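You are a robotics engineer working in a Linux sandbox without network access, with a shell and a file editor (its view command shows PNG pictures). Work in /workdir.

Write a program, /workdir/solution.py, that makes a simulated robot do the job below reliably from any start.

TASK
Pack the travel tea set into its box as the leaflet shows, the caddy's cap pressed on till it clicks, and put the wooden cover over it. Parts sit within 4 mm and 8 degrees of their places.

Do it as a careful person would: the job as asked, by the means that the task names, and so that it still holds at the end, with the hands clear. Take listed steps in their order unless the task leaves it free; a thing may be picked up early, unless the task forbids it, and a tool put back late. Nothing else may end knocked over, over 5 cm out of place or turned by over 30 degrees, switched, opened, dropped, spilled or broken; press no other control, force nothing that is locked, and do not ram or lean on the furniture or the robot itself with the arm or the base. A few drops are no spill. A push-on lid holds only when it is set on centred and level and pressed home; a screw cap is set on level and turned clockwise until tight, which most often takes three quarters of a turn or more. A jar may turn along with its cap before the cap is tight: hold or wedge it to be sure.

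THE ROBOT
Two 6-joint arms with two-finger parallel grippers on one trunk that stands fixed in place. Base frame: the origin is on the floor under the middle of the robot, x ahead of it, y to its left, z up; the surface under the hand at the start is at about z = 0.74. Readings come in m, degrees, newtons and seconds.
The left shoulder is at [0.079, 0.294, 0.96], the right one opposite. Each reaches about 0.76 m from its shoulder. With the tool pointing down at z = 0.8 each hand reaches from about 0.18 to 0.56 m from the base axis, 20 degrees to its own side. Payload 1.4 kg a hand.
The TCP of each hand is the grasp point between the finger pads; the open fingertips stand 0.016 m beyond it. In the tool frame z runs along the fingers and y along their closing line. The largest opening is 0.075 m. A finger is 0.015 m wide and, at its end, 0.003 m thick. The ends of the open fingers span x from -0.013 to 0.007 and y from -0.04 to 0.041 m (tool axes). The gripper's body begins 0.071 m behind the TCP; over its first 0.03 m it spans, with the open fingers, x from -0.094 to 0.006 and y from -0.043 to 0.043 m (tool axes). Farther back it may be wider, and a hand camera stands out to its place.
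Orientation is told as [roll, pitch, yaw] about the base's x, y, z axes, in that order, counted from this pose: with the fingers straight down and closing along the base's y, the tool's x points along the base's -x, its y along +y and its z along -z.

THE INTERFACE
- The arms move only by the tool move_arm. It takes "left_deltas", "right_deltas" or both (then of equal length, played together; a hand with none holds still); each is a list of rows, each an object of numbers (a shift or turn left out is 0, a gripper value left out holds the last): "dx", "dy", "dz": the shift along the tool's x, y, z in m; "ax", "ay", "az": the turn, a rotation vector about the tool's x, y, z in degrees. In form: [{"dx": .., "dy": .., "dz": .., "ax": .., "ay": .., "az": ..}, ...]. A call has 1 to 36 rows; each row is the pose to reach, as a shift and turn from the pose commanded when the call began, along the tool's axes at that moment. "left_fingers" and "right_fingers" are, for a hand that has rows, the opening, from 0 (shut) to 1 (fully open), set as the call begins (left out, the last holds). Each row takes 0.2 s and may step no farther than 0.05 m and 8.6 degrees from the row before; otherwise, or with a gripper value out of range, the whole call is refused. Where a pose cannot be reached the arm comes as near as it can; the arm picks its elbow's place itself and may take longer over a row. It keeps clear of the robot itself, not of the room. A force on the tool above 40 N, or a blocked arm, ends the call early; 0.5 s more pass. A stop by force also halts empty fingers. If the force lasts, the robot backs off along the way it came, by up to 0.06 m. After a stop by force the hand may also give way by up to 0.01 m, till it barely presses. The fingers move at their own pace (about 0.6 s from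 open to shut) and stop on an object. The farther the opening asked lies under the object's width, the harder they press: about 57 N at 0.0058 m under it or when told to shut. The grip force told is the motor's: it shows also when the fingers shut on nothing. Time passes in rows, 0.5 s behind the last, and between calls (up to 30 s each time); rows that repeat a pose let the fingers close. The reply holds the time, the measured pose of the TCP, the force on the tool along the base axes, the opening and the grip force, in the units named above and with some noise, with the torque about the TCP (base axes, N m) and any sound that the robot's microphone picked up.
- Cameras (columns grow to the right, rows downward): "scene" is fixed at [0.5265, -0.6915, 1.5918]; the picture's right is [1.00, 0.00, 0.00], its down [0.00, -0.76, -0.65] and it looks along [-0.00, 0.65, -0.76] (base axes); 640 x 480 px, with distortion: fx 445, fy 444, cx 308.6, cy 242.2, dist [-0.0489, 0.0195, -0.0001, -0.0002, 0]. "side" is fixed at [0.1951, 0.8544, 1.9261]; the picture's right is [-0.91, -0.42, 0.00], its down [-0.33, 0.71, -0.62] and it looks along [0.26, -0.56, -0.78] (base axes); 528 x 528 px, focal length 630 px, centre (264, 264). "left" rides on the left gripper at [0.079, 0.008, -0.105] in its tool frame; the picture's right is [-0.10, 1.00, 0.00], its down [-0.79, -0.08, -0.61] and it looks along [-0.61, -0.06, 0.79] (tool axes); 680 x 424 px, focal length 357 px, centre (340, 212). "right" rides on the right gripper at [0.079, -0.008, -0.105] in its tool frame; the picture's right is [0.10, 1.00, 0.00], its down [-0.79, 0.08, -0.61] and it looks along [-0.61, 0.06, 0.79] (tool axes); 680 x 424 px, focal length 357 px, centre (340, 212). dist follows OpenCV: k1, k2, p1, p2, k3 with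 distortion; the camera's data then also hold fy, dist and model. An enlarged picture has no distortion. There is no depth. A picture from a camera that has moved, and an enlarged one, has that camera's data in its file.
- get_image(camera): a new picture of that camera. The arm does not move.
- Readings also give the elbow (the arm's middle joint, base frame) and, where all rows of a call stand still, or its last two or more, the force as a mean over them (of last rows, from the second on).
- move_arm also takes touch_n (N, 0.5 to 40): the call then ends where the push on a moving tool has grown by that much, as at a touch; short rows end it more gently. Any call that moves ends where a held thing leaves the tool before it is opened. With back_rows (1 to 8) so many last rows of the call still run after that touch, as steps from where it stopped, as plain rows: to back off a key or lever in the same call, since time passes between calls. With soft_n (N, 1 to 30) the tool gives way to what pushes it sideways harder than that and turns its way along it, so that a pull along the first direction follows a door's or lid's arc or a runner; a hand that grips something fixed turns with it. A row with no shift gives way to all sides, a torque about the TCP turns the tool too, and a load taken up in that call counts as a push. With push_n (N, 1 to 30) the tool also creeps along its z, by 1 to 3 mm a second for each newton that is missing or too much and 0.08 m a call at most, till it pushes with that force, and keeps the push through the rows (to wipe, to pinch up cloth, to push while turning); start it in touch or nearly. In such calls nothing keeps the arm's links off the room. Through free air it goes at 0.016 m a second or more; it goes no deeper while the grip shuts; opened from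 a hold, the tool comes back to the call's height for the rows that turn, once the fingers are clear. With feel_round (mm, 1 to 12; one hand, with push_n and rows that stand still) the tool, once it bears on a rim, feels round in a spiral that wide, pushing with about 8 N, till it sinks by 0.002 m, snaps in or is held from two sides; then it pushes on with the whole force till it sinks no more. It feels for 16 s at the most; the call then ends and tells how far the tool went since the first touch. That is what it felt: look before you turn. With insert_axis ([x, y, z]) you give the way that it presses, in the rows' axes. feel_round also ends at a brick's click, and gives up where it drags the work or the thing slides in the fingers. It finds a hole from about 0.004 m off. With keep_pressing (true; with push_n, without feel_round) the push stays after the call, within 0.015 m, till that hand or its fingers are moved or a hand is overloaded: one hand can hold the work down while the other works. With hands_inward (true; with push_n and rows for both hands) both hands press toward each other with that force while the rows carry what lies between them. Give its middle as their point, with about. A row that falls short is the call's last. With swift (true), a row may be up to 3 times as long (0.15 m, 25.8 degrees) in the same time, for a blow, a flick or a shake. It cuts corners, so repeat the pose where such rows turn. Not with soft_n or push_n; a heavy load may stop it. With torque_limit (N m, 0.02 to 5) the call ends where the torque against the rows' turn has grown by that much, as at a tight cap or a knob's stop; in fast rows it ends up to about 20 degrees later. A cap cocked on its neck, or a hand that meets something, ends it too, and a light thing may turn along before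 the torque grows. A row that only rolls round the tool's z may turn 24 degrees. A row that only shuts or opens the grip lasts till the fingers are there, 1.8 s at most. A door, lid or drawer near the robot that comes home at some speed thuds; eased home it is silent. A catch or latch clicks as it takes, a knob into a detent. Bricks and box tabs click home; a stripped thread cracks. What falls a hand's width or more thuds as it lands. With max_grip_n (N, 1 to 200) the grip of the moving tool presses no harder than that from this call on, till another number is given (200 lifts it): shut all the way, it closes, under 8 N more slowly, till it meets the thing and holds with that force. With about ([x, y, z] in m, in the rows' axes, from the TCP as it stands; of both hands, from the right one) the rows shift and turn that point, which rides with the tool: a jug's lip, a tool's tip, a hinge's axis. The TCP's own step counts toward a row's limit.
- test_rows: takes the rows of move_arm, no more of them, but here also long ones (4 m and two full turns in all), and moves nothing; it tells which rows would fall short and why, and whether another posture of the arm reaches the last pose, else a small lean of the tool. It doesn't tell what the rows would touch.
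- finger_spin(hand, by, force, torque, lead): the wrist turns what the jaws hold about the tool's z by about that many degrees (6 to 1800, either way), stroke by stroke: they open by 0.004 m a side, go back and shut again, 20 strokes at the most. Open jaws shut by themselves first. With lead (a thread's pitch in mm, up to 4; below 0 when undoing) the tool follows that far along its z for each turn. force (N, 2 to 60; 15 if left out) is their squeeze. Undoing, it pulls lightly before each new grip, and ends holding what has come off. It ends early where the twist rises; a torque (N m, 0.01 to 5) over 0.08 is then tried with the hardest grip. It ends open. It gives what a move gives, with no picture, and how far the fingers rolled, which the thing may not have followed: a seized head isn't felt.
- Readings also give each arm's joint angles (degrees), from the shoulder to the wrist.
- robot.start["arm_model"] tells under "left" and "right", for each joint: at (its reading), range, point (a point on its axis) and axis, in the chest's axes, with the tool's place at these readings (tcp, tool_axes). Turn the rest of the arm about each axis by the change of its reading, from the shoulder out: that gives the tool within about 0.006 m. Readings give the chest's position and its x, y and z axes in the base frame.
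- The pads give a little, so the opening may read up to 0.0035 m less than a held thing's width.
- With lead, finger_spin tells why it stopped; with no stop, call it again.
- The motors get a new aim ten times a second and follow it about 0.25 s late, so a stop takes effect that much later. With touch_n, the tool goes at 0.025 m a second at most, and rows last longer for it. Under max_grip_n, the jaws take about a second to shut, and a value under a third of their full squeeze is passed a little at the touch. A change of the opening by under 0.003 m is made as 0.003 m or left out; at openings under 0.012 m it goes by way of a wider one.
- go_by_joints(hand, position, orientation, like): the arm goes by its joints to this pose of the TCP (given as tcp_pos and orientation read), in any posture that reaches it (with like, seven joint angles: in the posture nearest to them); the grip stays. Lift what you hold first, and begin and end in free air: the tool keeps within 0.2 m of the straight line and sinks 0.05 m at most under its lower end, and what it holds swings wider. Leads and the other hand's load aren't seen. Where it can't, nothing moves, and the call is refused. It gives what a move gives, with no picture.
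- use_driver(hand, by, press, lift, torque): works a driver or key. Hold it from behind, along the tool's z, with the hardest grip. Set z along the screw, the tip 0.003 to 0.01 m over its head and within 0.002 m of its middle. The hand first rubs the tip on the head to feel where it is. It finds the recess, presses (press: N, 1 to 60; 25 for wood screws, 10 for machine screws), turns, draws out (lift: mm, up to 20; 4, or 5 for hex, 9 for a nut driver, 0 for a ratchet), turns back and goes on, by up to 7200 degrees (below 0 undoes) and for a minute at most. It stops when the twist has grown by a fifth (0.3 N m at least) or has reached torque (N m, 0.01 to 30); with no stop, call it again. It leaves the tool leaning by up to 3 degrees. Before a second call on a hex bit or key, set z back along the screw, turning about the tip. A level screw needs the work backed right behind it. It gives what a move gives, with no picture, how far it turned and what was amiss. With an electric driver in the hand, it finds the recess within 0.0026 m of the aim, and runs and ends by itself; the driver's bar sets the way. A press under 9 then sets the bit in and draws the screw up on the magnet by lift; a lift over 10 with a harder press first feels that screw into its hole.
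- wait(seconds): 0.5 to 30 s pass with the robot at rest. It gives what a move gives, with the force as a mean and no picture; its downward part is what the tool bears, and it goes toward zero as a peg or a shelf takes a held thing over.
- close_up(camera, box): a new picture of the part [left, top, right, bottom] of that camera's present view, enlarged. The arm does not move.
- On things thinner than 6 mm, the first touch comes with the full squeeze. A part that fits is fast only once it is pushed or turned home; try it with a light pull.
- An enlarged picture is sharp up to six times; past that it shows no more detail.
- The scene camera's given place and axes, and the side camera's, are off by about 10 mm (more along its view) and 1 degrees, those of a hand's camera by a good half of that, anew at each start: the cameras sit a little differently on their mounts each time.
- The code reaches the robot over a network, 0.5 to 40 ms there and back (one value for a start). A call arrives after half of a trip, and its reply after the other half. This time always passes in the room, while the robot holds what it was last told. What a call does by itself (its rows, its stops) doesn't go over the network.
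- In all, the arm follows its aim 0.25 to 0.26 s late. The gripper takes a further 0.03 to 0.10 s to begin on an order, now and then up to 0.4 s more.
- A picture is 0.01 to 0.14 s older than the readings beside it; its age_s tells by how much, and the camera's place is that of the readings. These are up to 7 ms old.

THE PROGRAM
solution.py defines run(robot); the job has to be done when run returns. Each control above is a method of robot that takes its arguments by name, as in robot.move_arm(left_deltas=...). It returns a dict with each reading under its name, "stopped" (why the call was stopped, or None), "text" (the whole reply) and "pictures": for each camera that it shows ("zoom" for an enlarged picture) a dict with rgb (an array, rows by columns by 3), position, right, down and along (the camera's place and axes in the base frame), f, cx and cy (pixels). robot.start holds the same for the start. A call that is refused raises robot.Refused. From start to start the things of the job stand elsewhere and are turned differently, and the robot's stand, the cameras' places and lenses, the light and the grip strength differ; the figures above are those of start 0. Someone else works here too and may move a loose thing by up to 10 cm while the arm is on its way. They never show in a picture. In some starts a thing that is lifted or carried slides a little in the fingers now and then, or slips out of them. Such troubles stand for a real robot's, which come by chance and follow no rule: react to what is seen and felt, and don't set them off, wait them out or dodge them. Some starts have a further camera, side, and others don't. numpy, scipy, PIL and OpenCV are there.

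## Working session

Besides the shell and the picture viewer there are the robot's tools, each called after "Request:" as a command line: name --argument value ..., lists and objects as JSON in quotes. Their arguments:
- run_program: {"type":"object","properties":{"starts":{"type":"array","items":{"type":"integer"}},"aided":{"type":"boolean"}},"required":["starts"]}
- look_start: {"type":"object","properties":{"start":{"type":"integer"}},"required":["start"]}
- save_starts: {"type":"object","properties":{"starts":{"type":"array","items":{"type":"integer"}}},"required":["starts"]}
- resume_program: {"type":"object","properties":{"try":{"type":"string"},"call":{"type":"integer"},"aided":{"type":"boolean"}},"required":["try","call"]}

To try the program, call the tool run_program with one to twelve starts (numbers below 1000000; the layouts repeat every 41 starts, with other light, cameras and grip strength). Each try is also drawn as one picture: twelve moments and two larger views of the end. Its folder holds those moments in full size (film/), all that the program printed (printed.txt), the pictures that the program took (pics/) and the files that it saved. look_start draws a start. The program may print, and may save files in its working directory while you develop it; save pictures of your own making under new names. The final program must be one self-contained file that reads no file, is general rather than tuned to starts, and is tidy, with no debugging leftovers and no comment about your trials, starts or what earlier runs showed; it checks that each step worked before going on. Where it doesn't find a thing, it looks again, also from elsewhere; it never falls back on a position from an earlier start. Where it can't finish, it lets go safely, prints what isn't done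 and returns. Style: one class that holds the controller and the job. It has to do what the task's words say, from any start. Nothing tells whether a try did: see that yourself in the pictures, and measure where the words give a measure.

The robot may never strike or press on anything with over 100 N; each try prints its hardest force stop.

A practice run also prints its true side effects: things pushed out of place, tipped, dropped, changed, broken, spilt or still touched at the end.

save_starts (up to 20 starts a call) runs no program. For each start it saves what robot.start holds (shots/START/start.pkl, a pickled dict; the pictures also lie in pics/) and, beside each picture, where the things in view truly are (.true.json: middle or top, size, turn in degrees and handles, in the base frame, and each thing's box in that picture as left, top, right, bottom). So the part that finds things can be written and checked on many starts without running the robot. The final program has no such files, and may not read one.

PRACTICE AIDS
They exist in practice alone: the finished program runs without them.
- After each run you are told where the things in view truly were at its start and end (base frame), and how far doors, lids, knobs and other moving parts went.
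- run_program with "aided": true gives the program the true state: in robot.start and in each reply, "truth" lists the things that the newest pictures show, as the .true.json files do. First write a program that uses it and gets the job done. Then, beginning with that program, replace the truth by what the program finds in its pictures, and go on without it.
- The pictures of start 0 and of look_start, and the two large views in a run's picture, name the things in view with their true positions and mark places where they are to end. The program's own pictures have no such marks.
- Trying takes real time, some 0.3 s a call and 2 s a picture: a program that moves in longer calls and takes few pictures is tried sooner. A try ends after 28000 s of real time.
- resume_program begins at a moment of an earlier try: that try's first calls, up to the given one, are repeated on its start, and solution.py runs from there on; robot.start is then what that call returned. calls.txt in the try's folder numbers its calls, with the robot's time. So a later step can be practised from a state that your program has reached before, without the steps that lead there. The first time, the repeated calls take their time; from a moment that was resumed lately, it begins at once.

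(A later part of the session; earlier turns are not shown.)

View /workdir/view/m2.png

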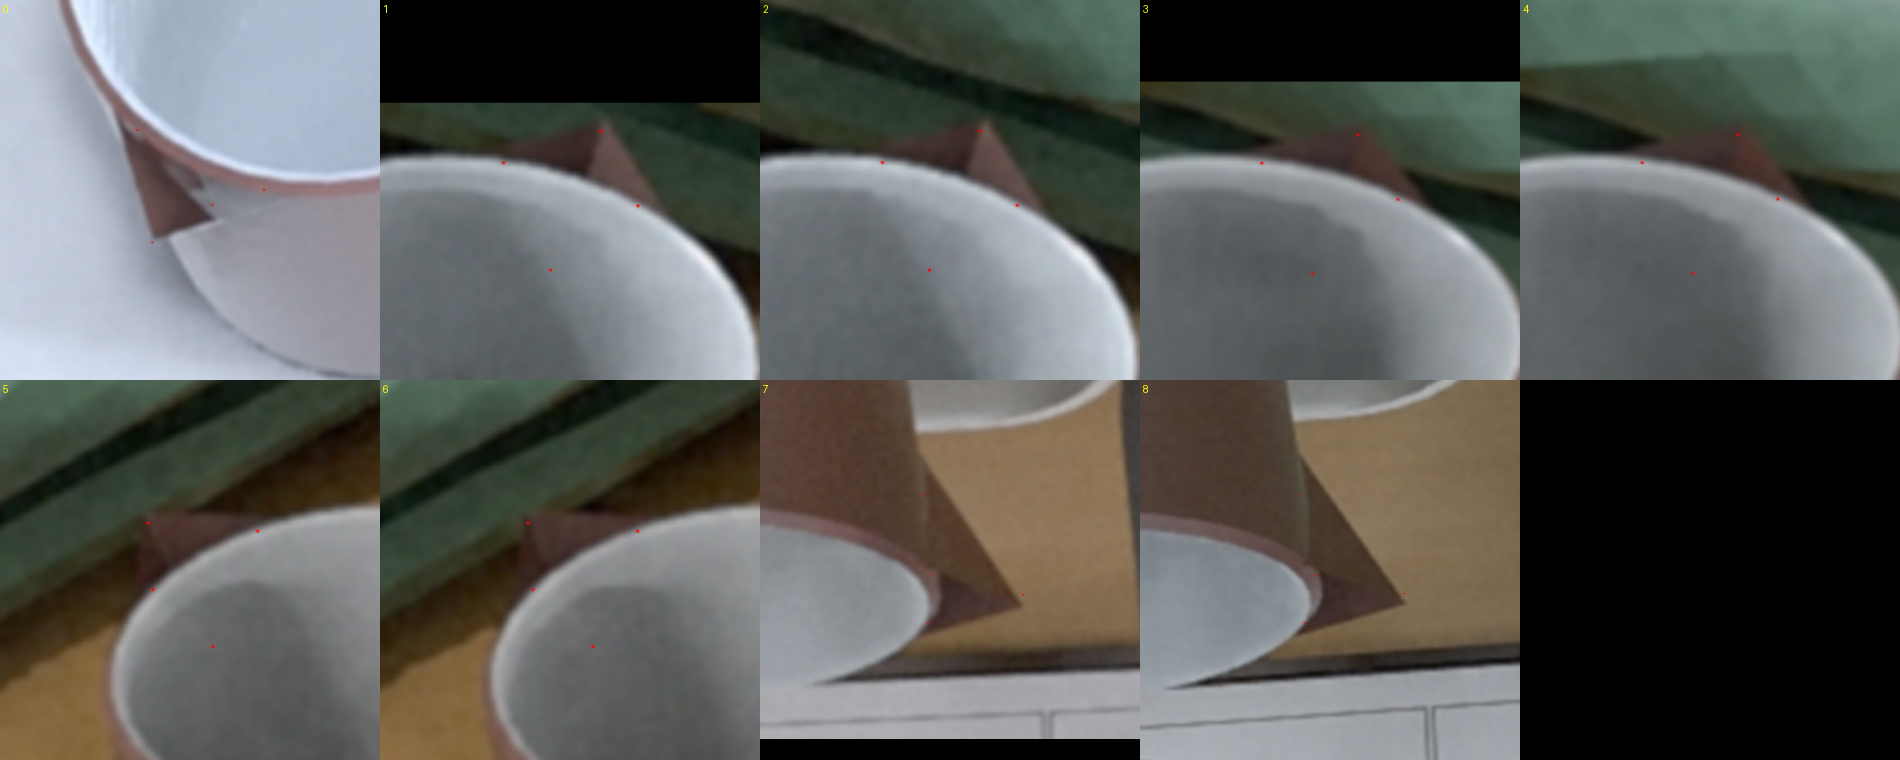

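```bash
cd /workdir; ls; ls src tools runs; cat src/a_geom.py src/b_shapebits.py
```

```text
boxfit.pkl
finger.pkl
pics
runs
shots
solution.py
src
start0
tools
view
runs:
003_start3
004_start3
005_start14
005_start2
006_start12
006_start23

src:
a_geom.py
b_shapebits.py
c_models.py
d_vision.py
e_kin.py

tools:
armfit.py
armfit2.py
boxfit.py
finger.py
finger2.py
fitshapes.py
kin.py
lab.py
lib.py
mont.py
p1.py
p2.py
shapes_p.py
vis.py
"""Packs the travel tea set into its box and puts the cover over it.

The hand cameras do the measuring: edge models of the fingers, the box and the
parts are fitted to their pictures.  Views of the box calibrate the arms; each
part is then picked and set down under the eye of the hand that carries it.
Poses are 4 x 4 matrices in the base frame, in metres.
"""
from types import SimpleNamespace as Record

import cv2
import numpy as np
from scipy.optimize import least_squares
from scipy.spatial.transform import Rotation

MM = 0.001
DEG = np.pi / 180
UP = np.array([0.0, 0.0, 1.0])


# ---------------------------------------------------------------- geometry

def turn(vector):
    return Rotation.from_rotvec(vector).as_matrix()


def turn_vector(matrix):
    return Rotation.from_matrix(matrix).as_rotvec()


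def pose(position=(0, 0, 0), rotation=np.eye(3)):
    result = np.eye(4)
    result[:3, :3], result[:3, 3] = rotation, position
    return result


def upright(position, yaw=0.0):
    return pose(position, turn(yaw * UP))


def inverse(frame):
    return pose(-frame[:3, 3] @ frame[:3, :3], frame[:3, :3].T)


def carry(frame, points):
    return np.asarray(points) @ frame[:3, :3].T + frame[:3, 3]


def shifted(frame, shift):
    return pose(frame[:3, 3] + shift, frame[:3, :3])


def nudged(frame, step):
    """The frame after a shift and a turn along its own axes."""
    return frame @ pose(step[:3], turn(step[3:]))


def difference(frame, other):
    """The step that nudges frame onto other."""
    between = inverse(frame) @ other
    return np.r_[between[:3, 3], turn_vector(between[:3, :3])]


def yaw_of(frame):
    return np.arctan2(frame[1, 0] - frame[0, 1], frame[0, 0] + frame[1, 1])


def lean_of(frame):
    return np.arccos(np.clip(frame[2, 2], -1, 1))


def unit(vectors):
    return vectors / np.maximum(np.linalg.norm(vectors, axis=-1, keepdims=True), 1e-12)


def spread(shift, height, lean, yaw):
    """Standard deviations of a pose, from millimetres and degrees."""
    return np.array([shift * MM, shift * MM, height * MM, lean * DEG, lean * DEG, yaw * DEG])


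def tool_pose(position, tilt, heading, roll=0.0):
    """Fingers tilted from straight down toward the heading, then rolled."""
    facing = turn(heading * UP) @ turn([0, -tilt, 0]) @ np.diag([-1.0, 1.0, -1.0])
    return pose(position, facing @ turn(roll * UP))


# ------------------------------------------------------------------ shapes
# Shapes are written in millimetres, with the origin in the middle of the foot.
# A paint tells how brightness, greenness and yellowness change into a material.

GREEN, RED, GOLD, CLAY = (0, 1, 0), (0, -1, 0), (0, 0, 1), (-0.6, -0.55, -0.55)
FOAM, WOOD, BAMBOO, DARK = (0.35, 0.5, 0.8), (-0.45, -0.3, -0.85), (0, -0.6, 0.8), (-1, 0, 0)
ANY = (0, 0, 0)
OUTLINE, RIDGE, GROOVE = range(3)


def circle(radius, centre=(0, 0), count=56):
    """Points round a level circle and the outward direction at each."""
    angles = (np.arange(count) + 0.5) * 2 * np.pi / count
    outward = np.c_[np.cos(angles), np.sin(angles), np.zeros(count)]
    return np.r_[centre, 0] + radius * outward, outward


def polyline(corners, spacing):
    """Points along level lines; outward is to the right of the way."""
    points, outward = [], []
    for start, end in zip(np.array(corners[:-1], float), np.array(corners[1:], float)):
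        count = max(3, int(np.linalg.norm(end - start) / spacing + 0.37))
        along = unit(end - start)
        points += [[*(start + (end - start) * (k + 0.5) / count), 0] for k in range(count)]
        outward += [[along[1], -along[0], 0]] * count
    return np.array(points), np.array(outward)


def rectangle(x, y, spacing=6):
    return polyline([(x, -y), (x, y), (-x, y), (-x, -y), (x, -y)], spacing)


def edge(points, first, second, kind, paint):
    """Samples of the edge between two faces with these normals.

    An outline shows where just one face looks at the camera, and its paint is that
    of the body.  Ridges and grooves show with both, and have the first face's paint.
    """
    first, second = np.broadcast_to(first, points.shape), np.broadcast_to(second, points.shape)
    across = unit(second - first * np.sum(first * second, 1, keepdims=True))
    inward = {OUTLINE: -unit(first + second), RIDGE: -across, GROOVE: across}[kind]
    return np.c_[points * MM, unit(np.cross(first, second)), inward, np.tile(paint, (len(points), 1)),
                 first, second, np.full(len(points), kind == OUTLINE)]


def level_edge(path, height, first, second, kind, paint):
    """An edge along a level path; faces are given by their slope: 0 outward, 90 up."""
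    points, outward = path
    faces = [np.cos(slope * DEG) * outward + np.sin(slope * DEG) * UP for slope in (first, second)]
    return edge(points + height * UP, *faces, kind, paint)


def corner_edges(x, y, low, high, kind, paint, count=12):
    """The upright edges of a block."""
    heights = low + (high - low) * (np.arange(count) + 0.5) / count
    return np.vstack([edge(np.c_[np.full(count, i * x), np.full(count, j * y), heights],
                           np.array([i, 0.0, 0]), np.array([0, j, 0.0]), kind, paint)
                      for i in (-1, 1) for j in (-1, 1)])


def cone(start, end, radii, paint, count=14):
    return Record(start=np.array(start) * MM, end=np.array(end) * MM, radii=np.array(radii) * MM,
                  paint=paint, count=count)


def turned_body(profile):
    """Rough distance to a body of revolution with this (height, radius) profile."""
    heights, radii = np.array(profile, float).T * MM

    def distance(points):
        z = points[..., 2]
        side = np.hypot(points[..., 0], points[..., 1]) - np.interp(z, heights, radii)
        return np.maximum(side, np.maximum(heights[0] - z, z - heights[-1]))
    return distance


def block(x, y, low, high, centre=(0, 0)):
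    middle, half = np.r_[centre, (low + high) / 2] * MM, np.array([x, y, (high - low) / 2]) * MM
    return lambda points: (np.abs(points - middle) - half).max(-1)


def union(*bodies):
    return lambda points: np.min([body(points) for body in bodies], 0)


def shape(edges, cones, body, height, radius):
    return Record(edges=np.vstack(edges), cones=cones, body=body, height=height * MM, radius=radius * MM)


def vessel(paint, foot, base, rim, lip, more=()):
    """A cup-like shape, white inside, from (height, radius) pairs."""
    wall = -np.degrees(np.arctan2(rim[1] - base[1], rim[0] - base[0]))
    edges = [level_edge(circle(base[1]), base[0], wall, -75, OUTLINE, paint),
             level_edge(circle(rim[1]), rim[0], wall, 80, OUTLINE, paint),
             level_edge(circle(lip[1]), lip[0], 80, 180 + wall, OUTLINE, paint),
             level_edge(circle(lip[1]), lip[0], 80, 180 + wall, RIDGE, paint), *more]
    side = cone((0, 0, base[0]), (0, 0, rim[0]), (base[1], rim[1]), paint)
    return shape(edges, [side], turned_body([(0, foot), base, rim, (lip[0] + 0.01, rim[1])]), lip[0], rim[1])
```

```bash
cd /workdir; cat src/c_models.py src/d_vision.py src/e_kin.py
```

```text
SLAB_TOP, FOAM_TOP, CRADLE_TOP = 12, 25.7, 32.7
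HOLES = dict(bowl=((40, 78), 26.7), jug=((40, -6), 27.2), caddy=((40, -83), 24.2), cup=((-43, 82), 21.8))
CRADLE = (-46, -36)
BAR_HEIGHT = 113


def box_shape():
    top, slab = rectangle(83.5, 122.5), rectangle(89.7, 128.7, 12)
    edges = [level_edge(top, FOAM_TOP, 90, 0, OUTLINE, FOAM), level_edge(top, FOAM_TOP, 90, 0, RIDGE, ANY),
             level_edge(top, SLAB_TOP, 0, 90, GROOVE, FOAM), level_edge(slab, 0.5, 0, -90, OUTLINE, WOOD)]
    for centre, radius in HOLES.values():
        rim = circle(radius, centre, 44)
        edges += [level_edge(rim, FOAM_TOP, 90, 180, OUTLINE, FOAM), level_edge(rim, FOAM_TOP, 90, 180, RIDGE, ANY),
                  level_edge(rim, SLAB_TOP, 180, 90, GROOVE, FOAM)]
    for end in (-1, 1):
        for x, y, face in ((14.5, 76.5, 0), (10.5, 72.5, 180)):
            wall = np.add(CRADLE, end * np.array([(x, 22), (x, y), (-x, y), (-x, 22)]))
            edges.append(level_edge(polyline(wall, 9), CRADLE_TOP, 90, face, RIDGE, ANY))
    foam = block(83.5, 122.5, 0, FOAM_TOP)

    def holed_foam(points):
        holes = [radius * MM - np.linalg.norm(points[..., :2] - np.array(centre) * MM, axis=-1)
                 for centre, radius in HOLES.values()]
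        return np.max([foam(points), *holes], 0)
    return shape(edges, [], union(holed_foam, block(90, 129, 0, SLAB_TOP)), CRADLE_TOP, 157)


def cover_shape():
    rim = rectangle(89.8, 128.8, 7)
    edges = [level_edge(rim, 86.7, 90, 0, OUTLINE, ANY), level_edge(rim, 86.7, 90, 0, RIDGE, ANY),
             level_edge(rim, 0.2, 0, -90, OUTLINE, WOOD),
             corner_edges(89.7, 128.7, 0, 87, OUTLINE, WOOD), corner_edges(89.7, 128.7, 0, 87, RIDGE, ANY)]
    handle = [cone((0, -32, BAR_HEIGHT), (0, 32, BAR_HEIGHT), (5.8, 5.8), GOLD, 20)]
    handle += [cone((0, y, 88), (0, y, 102), (5.8, 5.8), GOLD, 7) for y in (-45, 45)]
    posts = [block(4, 4, 87, 112, (0, y)) for y in (-45, 45)]
    body = union(block(90, 129, 0, 87), block(4, 42, BAR_HEIGHT - 4, BAR_HEIGHT + 4), *posts)
    return shape(edges, handle, body, 121, 157)


def lid_shape():
    edges = [level_edge(circle(33), 6, 0, -90, OUTLINE, GREEN), level_edge(circle(33), 7.9, 0, 78, OUTLINE, GREEN),
             level_edge(circle(9.4, count=20), 27.3, -10, 85, OUTLINE, ANY)]
    profile = [(0, 27), (5.9, 27), (6, 33), (7.9, 33), (11.5, 18), (13.5, 7.5), (17, 7.5), (28, 9.5)]
    return shape(edges, [cone((0, 0, 17), (0, 0, 27), (7.5, 9.4), ANY, 6)], turned_body(profile), 28, 33)


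def caddy_shape():
    edges = [level_edge(circle(23), 0, 0, -90, OUTLINE, RED), level_edge(circle(23), 49.4, 0, 80, RIDGE, RED),
             level_edge(circle(20.7), 58.5, 0, 70, OUTLINE, ANY), level_edge(circle(18.7), 59.5, 180, 90, OUTLINE, ANY)]
    sides = [cone((0, 0, 0), (0, 0, 49), (23, 23), RED, 20), cone((0, 0, 52), (0, 0, 58), (20.7, 20.7), ANY, 4)]
    return shape(edges, sides, turned_body([(0, 23), (49.4, 23), (50.5, 20.7), (58.5, 20.7), (59.5, 19)]), 60, 23)


def cap_shape():
    edges = [level_edge(circle(23), 0, 0, -90, OUTLINE, GOLD), level_edge(circle(23), 14.5, 0, 45, OUTLINE, GOLD),
             level_edge(circle(21.7), 15.9, 45, 90, OUTLINE, GOLD), level_edge(circle(21.6), 16, 45, 90, RIDGE, ANY)]
    side = cone((0, 0, 0), (0, 0, 14.5), (23, 23), GOLD, 7)
    return shape(edges, [side], turned_body([(0, 23), (14.5, 23), (16, 21.5)]), 16, 23)


def tongs_shape(paint):
    """Two strips that bow out from the joint, which is at the +y end."""
    strip = np.array([(6.4, -70), (8.45, -30), (5.4, 51), (5.1, 70)])
    outside = polyline([*strip, *strip[::-1] * [-1, 1]], 5)
    gap = strip[:3] - [3, 0]
    inside = polyline([*gap, *gap[::-1] * [-1, 1]], 7)
    edges = [level_edge(outside, 0.3, 0, -90, OUTLINE, paint), level_edge(outside, 16, 0, 90, OUTLINE, paint),
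             level_edge(inside, 16, 180, 90, OUTLINE, ANY)]
    heights = np.linspace(2, 14, 6)[:, None] * UP
    for side in (-1, 1):
        across, along = np.array([side, 0.0, 0]), np.array([0, 1.0, 0])
        tip = polyline(np.array([(3.2, -70), (6.6, -70)]) * [side, 1] if side > 0 else [(-6.6, -70), (-3.2, -70)], 1)
        edges += [edge(heights + [side * 6.4, -70, 0], across, -along, OUTLINE, paint),
                  edge(heights + [side * 5.1, 70, 0], across, along, OUTLINE, paint),
                  level_edge(tip, 0.3, 0, -90, OUTLINE, paint), level_edge(tip, 16, 0, 90, RIDGE, ANY)]
    return shape(edges, [], block(5, 69, 1, 15), 16, 70)


def spout_shape():
    """The jug's spout, which points along +y."""
    edges = [level_edge(polyline([(7, 28), (0, 36), (-7, 28)], 1), 61, -30, 90, OUTLINE, CLAY)]
    return shape(edges, [], block(5, 4.5, 52, 61, (0, 31.5)), 62, 36)


SHAPES = dict(box=box_shape(), cover=cover_shape(), lid=lid_shape(), caddy=caddy_shape(), cap=cap_shape(),
              tongs=tongs_shape(BAMBOO),
              cup=vessel(GREEN, 14, (4.4, 17.1), (31.2, 25), (32, 23.9)),
              bowl=vessel(GREEN, 18, (4.4, 22.6), (48.9, 32), (50, 30.8)),
              jug=vessel(CLAY, 22, (2.2, 23.8), (60.9, 28), (62, 26.9)))
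SPOUT = spout_shape()

# The outline of a finger as its camera sees it: x, distance from the pad's face, z.
FINGER = np.array([(7.1, 20.5, -46), (7, 13.5, -29), (6.6, 7.3, -13.2), (6.3, 2.5, 14.6), (5.5, 0, 14.4),
                   (-4.8, 0, 14.3), (-17.3, 0, 0.3), (-34.8, 1.1, -19.5), (-48.6, 2, -35)]) * MM
FINGER_ROOT = np.array([(-78, 3, -68), (-40, 30, -70), (7, 31, -70), (7, 27, -59)]) * MM
OPENING = 0.075


def both_fingers(points, width):
    return [(points + [0, width / 2, 0]) * [1, side, 1] for side in (-1, 1)]


def finger_shape(width):
    rows = []
    for side, corners in zip((-1, 1), both_fingers(FINGER, width)):
        for k, count in enumerate((7, 7, 12, 2, 3, 4, 8, 6)):
            start, end = corners[k], corners[k + 1]
            points = start + (end - start) * (np.arange(count)[:, None] + 0.5) / count
            inward = (0, -side, 0) if k < 3 else (0, 0, -1) if k == 3 else (0, side, 0)
            rows.append(np.c_[points, np.tile(np.r_[unit(end - start), inward, DARK], (count, 1))])
    rows = np.vstack(rows)
    to_camera = np.tile([0.6, 0, -0.8], (len(rows), 2))
    return shape([np.c_[rows, to_camera, np.zeros(len(rows))]], [], lambda points: points[..., 0] * 0 + 1, 0, 0)


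def hand_points(width):
    """Points on the fingers, the gripper's body and the camera, in the tool frame."""
    rim = np.vstack([FINGER, FINGER_ROOT])
    rim = np.vstack([rim, (rim + np.roll(rim, 1, 0)) / 2])
    pad = np.array([(x, 0, z) for z in range(5, -60, -8) for x in np.linspace(7, 0.9 * z - 16, 6)]) * MM
    body = np.array([(x, y, z) for x in (-94, -44, 7) for y in (-43, 0, 43) for z in (-71, -101)]) * MM
    wrist = np.array([(x, y, z) for x, y in ((-80, 0), (-8, 0), (-44, -36), (-44, 36)) for z in (-140, -190, -230)]) * MM
    camera = np.array([85, 0, -113]) * MM + np.vstack([np.eye(3), -np.eye(3), [(0.7, 0, 0.7)]]) * [0.02, 0.028, 0.02]
    rod = np.array([(20, 0, -115), (45, 0, -110)]) * MM
    return np.vstack([*both_fingers(np.vstack([rim, pad]), width), body, wrist, camera, rod])


# ------------------------------------------------------------------ vision

PAINT_AXES = np.array([[1 / 3, 1 / 3, 1 / 3], [-2, 2, 0], [0, 1.4, -1.4]], np.float32)
RAY_STEPS = np.cumsum(np.linspace(1.5, 13, 26)) * MM


def tones(rgb):
    """Brightness, greenness and yellowness; their differences don't depend on the light."""
    return np.log(np.maximum(rgb, 0) + 20) @ PAINT_AXES.T


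def make_view(picture, camera):
    rgb = cv2.GaussianBlur(picture["rgb"].astype(np.float32), (0, 0), 0.7)
    return Record(rgb=rgb, camera=camera, focal=picture["f"], slopes={},
                  centre=np.array([picture["cx"], picture["cy"]]) - 0.5,
                  hidden=np.zeros(rgb.shape[:2], np.uint8))


def project(view, points):
    local = (points - view.camera[:3, 3]) @ view.camera[:3, :3]
    return local[..., :2] / np.maximum(local[..., 2:], 0.01) * view.focal + view.centre


def lookup(image, pixels, method=cv2.INTER_LINEAR):
    pixels = pixels.astype(np.float32)
    return cv2.remap(image, pixels[..., 0], pixels[..., 1], method, borderMode=cv2.BORDER_REPLICATE)


def in_sight(view, pixels):
    height, width = view.hidden.shape
    inside = np.all((pixels > 4) & (pixels < [width - 5, height - 5]), -1)
    column, row = np.moveaxis(np.clip(pixels, 0, [width - 1, height - 1]).astype(int), -1, 0)
    return inside & (view.hidden[row, column] == 0)


def cone_outline(side, eye):
    """The two lines where a cone turns away from the eye."""
    length = np.linalg.norm(side.end - side.start)
    axis, flare = (side.end - side.start) / length, (side.radii[1] - side.radii[0]) / length
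    height = (eye - side.start) @ axis
    toward = eye - side.start - height * axis
    cosine = (side.radii[0] + flare * height) / (np.linalg.norm(toward) + 1e-9)
    if abs(cosine) > 0.95:
        return np.zeros((0, 12))
    along = (np.arange(side.count)[:, None] + 0.5) / side.count * length
    rows = []
    for sign in (-1, 1):
        outward = cosine * unit(toward) + sign * np.sqrt(1 - cosine ** 2) * np.cross(axis, unit(toward))
        points = side.start + along * axis + (side.radii[0] + flare * along) * outward
        rows.append(np.c_[points, np.tile(np.r_[axis + flare * outward, -outward, side.paint], (side.count, 1))])
    return np.vstack(rows)


def facing_edges(view, model, frame, others=()):
    """Points, normals in the picture and paints of the edges that no body hides."""
    eye = carry(inverse(frame), view.camera[:3, 3])
    sight = unit(eye - model.edges[:, :3])
    first, second = np.sum(sight * model.edges[:, 12:15], 1), np.sum(sight * model.edges[:, 15:18], 1)
    shown = np.where(model.edges[:, 18] > 0, first * second < 0, (first > 0.05) & (second > 0.05))
    rows = np.vstack([model.edges[shown, :12]] + [cone_outline(side, eye) for side in model.cones])
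    rays = rows[:, None, :3] + unit(eye - rows[:, :3])[:, None] * RAY_STEPS[:, None]
    free = model.body(rays).min(1) > -0.7 * MM
    for other, place in others:
        free &= other.body(carry(inverse(place) @ frame, rays)).min(1) > 0.3 * MM
    rows = rows[free & ((carry(frame, rows[:, :3]) - view.camera[:3, 3]) @ view.camera[:3, 2] > 0.03)]
    pixels, ahead, inward = (project(view, carry(frame, rows[:, :3] + 1e-4 * step))
                             for step in (0, rows[:, 3:6], rows[:, 6:9]))
    normals = unit((ahead - pixels)[:, ::-1] * [-1, 1])
    normals *= np.where(np.sum(normals * (inward - pixels), 1) < 0, -1, 1)[:, None]
    return rows[:, :3], normals, rows[:, 9:12]


def trace(view, pixels, normals, paints, reach):
    """Looks along each normal for a sharp edge with the right paint behind it."""
    steps = np.arange(-reach - 5, reach + 5.1, 0.5)
    line = pixels[:, None] + steps[:, None] * normals[:, None]
    aside = (normals[:, ::-1] * [-1, 1])[:, None]
    colours = sum(lookup(view.rgb, line + k * aside, cv2.INTER_CUBIC) for k in (-1.5, 0, 1.5)) / 3
    shades = tones(colours)
    painted = np.einsum("nsc,nc->ns", shades, paints)
    behind = np.max([np.roll(painted, -depth, 1) for depth in (3, 6, 9)], 0) - np.roll(painted, 3, 1)
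    fitting = np.where(paints.any(1, keepdims=True), np.clip(behind / 0.2 - 0.15, 0, 1), 1)
    sharpness = np.linalg.norm((np.roll(shades, -2, 1) - np.roll(shades, 2, 1)) * [2, 0.8, 0.8], axis=2)
    peak = (sharpness >= np.roll(sharpness, 1, 1)) & (sharpness > np.roll(sharpness, -1, 1))
    peak &= (sharpness > 0.07) & (np.abs(steps) <= reach)
    merit = peak * fitting * np.minimum(sharpness, 0.5) * np.exp(-1.5 * (steps / reach) ** 2)
    best = merit.argmax(1)
    # The middle of the edge is taken from the plain colours, where blur doesn't shift it.
    change = np.roll(colours, -1, 1) - np.roll(colours, 1, 1)
    rise = np.einsum("nsc,nc->ns", change, change[np.arange(len(best)), best])
    rise *= np.abs(steps - steps[best, None]) <= 1.5
    rise = np.maximum(rise - 0.4 * rise.max(1, keepdims=True), 0) + 1e-9
    return rise @ steps / rise.sum(1), merit.max(1) > 0.01


def fit(views, model, frame, sigma, others=(), reaches=(9, 6, 4, 3, 2.5), expected=None):
    """Moves the model from frame until its edges lie on those in the pictures.

    sigma tells how far it may be from the expected pose.  quality is the share of
    the edges in sight that were met, and seen is their share of all facing edges.
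    """
    expected = frame if expected is None else expected
    for reach in reaches:
        matches, facing, shown = [], 0, 0
        for view in views:
            points, normals, paints = facing_edges(view, model, frame, others)
            pixels = project(view, carry(frame, points))
            clear = in_sight(view, pixels)
            facing, shown = facing + len(points), shown + clear.sum()
            if clear.any():
                offsets, found = trace(view, pixels[clear], normals[clear], paints[clear], reach)
                goals = np.sum(pixels * normals, 1)[clear] + offsets
                matches.append((view, points[clear][found], normals[clear][found], goals[found]))
        if sum(len(match[1]) for match in matches) < 12:
            return Record(frame=frame, quality=0.0, seen=0.0, count=0, certainty=np.zeros((6, 6)))
        for _ in range(3):
            misses, slopes = (np.concatenate(part) for part in zip(*(edge_misses(frame, *m) for m in matches)))
            scale = max(0.5, reach / 5)
            weights = 1 / (scale ** 2 + misses ** 2) * min(0.5, 60 / len(misses))
            certainty = slopes.T @ (weights[:, None] * slopes)
            pull = difference(frame, expected) / sigma ** 2 - slopes.T @ (weights * misses)
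            frame = nudged(frame, np.linalg.solve(certainty + np.diag(sigma ** -2), pull))
    met = np.sum(np.abs(misses) < 1.2)
    return Record(frame=frame, quality=met / shown, seen=shown / facing, count=met, certainty=certainty)


def edge_misses(frame, view, points, normals, goals):
    """Pixels by which edge points miss their goals, and how a nudge changes that."""
    to_camera = inverse(view.camera) @ frame
    local = carry(to_camera, points)
    flat = np.sum(local[:, :2] / local[:, 2:] * normals, 1)
    pull = (np.c_[normals, -flat] * view.focal / local[:, 2:]) @ to_camera[:3, :3]
    return flat * view.focal + normals @ view.centre - goals, np.c_[pull, np.cross(points, pull)]


def paint_slopes(view, paint, blur):
    """The gradient of a paint over the picture."""
    if (paint, blur) not in view.slopes:
        smooth = cv2.GaussianBlur(tones(view.rgb) @ np.float32(paint), (0, 0), blur)
        view.slopes[paint, blur] = np.dstack([cv2.Sobel(smooth, -1, 1, 0), cv2.Sobel(smooth, -1, 0, 1)]) * (blur / 3)
    return view.slopes[paint, blur]


def scan(view, model, frame, shifts, blur, others=()):
    """How well the model's painted edges lie on the picture after each shift."""
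    points, normals, paints = facing_edges(view, model, frame, others)
    painted = np.flatnonzero(paints.any(1))
    painted = painted[::1 + len(painted) // 100]
    total, shown = np.zeros(len(shifts)), np.zeros(len(shifts))
    for paint in set(map(tuple, paints[painted])):
        rows = painted[(paints[painted] == paint).all(1)]
        pixels = project(view, carry(frame, points[rows]) + shifts[:, None])
        slopes, clear = lookup(paint_slopes(view, paint, blur), pixels), in_sight(view, pixels)
        length = np.hypot(slopes[..., 0], slopes[..., 1]) + 1e-6
        cosine = np.einsum("snc,nc->sn", slopes, normals[rows]) / length
        total += np.sum(clear * cosine * cosine * cosine * length / (length + 0.08), 1)
        shown += clear.sum(1)
    return total / np.maximum(shown, max(0.7 * len(painted), 12))


def search(view, model, frame, span, yaws=(0,), blur=2.0, others=(), count=3):
    """The likeliest places of the model within span of frame, at the same height."""
    step = blur * np.linalg.norm(frame[:3, 3] - view.camera[:3, 3]) / view.focal
    tiles = int(np.ceil(span / (12 * step)))
    ticks = np.linspace(-1, 1, 2 * int(span / tiles / step) + 3) * span / tiles
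    shifts = np.array([(x, y, 0) for x in ticks for y in ticks])
    places = []
    for i, j in np.ndindex(tiles, tiles):
        middle = shifted(frame, np.array([2 * i + 1 - tiles, 2 * j + 1 - tiles, 0]) * span / tiles)
        for yaw in yaws:
            trial = middle @ upright((0, 0, 0), yaw)
            scores = scan(view, model, trial, shifts, blur, others)
            places.append((scores.max(), shifted(trial, shifts[scores.argmax()])))
    chosen = []
    for score, place in sorted(places, key=lambda entry: -entry[0]):
        apart = all(np.linalg.norm(place[:3, 3] - other[:3, 3]) > 6 * step for other in chosen)
        if apart and score > 0.1 and len(chosen) < count:
            chosen.append(place)
    return chosen


# -------------------------------------------------------------- kinematics

JOINTS = [0, 1, 3, 4, 5, 6]


def read_arm(start, hand):
    """The arm's joint axes in the base frame, as they lie at the start."""
    model = start["arm_model"][hand]
    chest = pose(start["chest position"], Rotation.from_matrix(np.transpose(start["chest axes"])).as_matrix())
    tool = pose(model["tcp"], Rotation.from_matrix(np.transpose(model["tool_axes"])).as_matrix())
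    return Record(zero=np.array(model["at"])[JOINTS] * DEG, limits=np.array(model["range"])[JOINTS] * DEG,
                  points=carry(chest, np.array(model["point"])[JOINTS]),
                  axes=unit(np.array(model["axis"])[JOINTS]) @ chest[:3, :3].T, tool=chest @ tool)


def forward(chain, angles):
    """Tool poses for rows of joint angles, and how each joint shifts and turns the tool."""
    angles = np.atleast_2d(angles)
    frames, points, axes = np.tile(np.eye(4), (len(angles), 1, 1)), [], []
    for point, axis, angle in zip(chain.points, chain.axes, (angles - chain.zero).T):
        points.append(frames[:, :3, :3] @ point + frames[:, :3, 3])
        axes.append(frames[:, :3, :3] @ axis)
        joint = np.tile(np.eye(4), (len(angles), 1, 1))
        joint[:, :3, :3] = turn(angle[:, None] * axis)
        joint[:, :3, 3] = point - joint[:, :3, :3] @ point
        frames = frames @ joint
    frames = frames @ chain.tool
    points, axes = np.array(points), np.array(axes)
    return frames, np.concatenate([np.cross(axes, frames[:, :3, 3] - points), axes], 2).transpose(1, 2, 0)


def pose_errors(goals, frames):
    turns = turn_vector(goals[:, :3, :3] @ frames[:, :3, :3].transpose(0, 2, 1))
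    return np.c_[goals[:, :3, 3] - frames[:, :3, 3], turns]


def backward(chain, goals, limits, seed):
    """Joint angles that come nearest to each goal, and the distance that is left."""
    goals, weights = np.array(goals), np.array([1, 1, 1, 0.3, 0.3, 0.3])
    angles = np.tile(seed, (len(goals), 1))
    for _ in range(40):
        frames, effects = forward(chain, angles)
        errors, effects = pose_errors(goals, frames) * weights, effects * weights[:, None]
        left = np.linalg.norm(errors, axis=1)
        if left.max() < 1e-6:
            break
        damping = (1e-5 + 0.05 * left ** 2)[:, None, None] * np.eye(6)
        across = effects.transpose(0, 2, 1)
        steps = np.linalg.solve(across @ effects + damping, across @ errors[..., None])[..., 0]
        steps /= np.maximum(1, np.abs(steps).max(1, keepdims=True) / 0.4)
        angles = np.clip(angles + steps, *limits.T)
    return angles, left


def glide(start, goals, pace):
    """Poses along straight lines through the goals, slowing down toward the last."""
    path = []
    for number, goal in enumerate(goals, 1):
        shift, swing = goal[:3, 3] - start[:3, 3], yaw_of(goal @ inverse(start))
        rest = turn_vector(start[:3, :3].T @ turn(-swing * UP) @ goal[:3, :3])
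        length = max(np.linalg.norm(shift), np.hypot(swing, np.linalg.norm(rest)) * 0.3, 1e-6)
        marks, step = [length], 0.002 if number == len(goals) else pace / 2
        while marks[-1] > step:
            marks.append(marks[-1] - step)
            step = min(2 * step, pace, max(marks[-1] / 2, pace / 4))
        path += [pose(start[:3, 3] + share * shift, turn(share * swing * UP) @ start[:3, :3] @ turn(share * rest))
                 for share in np.array(marks[::-1]) / length]
        start = goal
```

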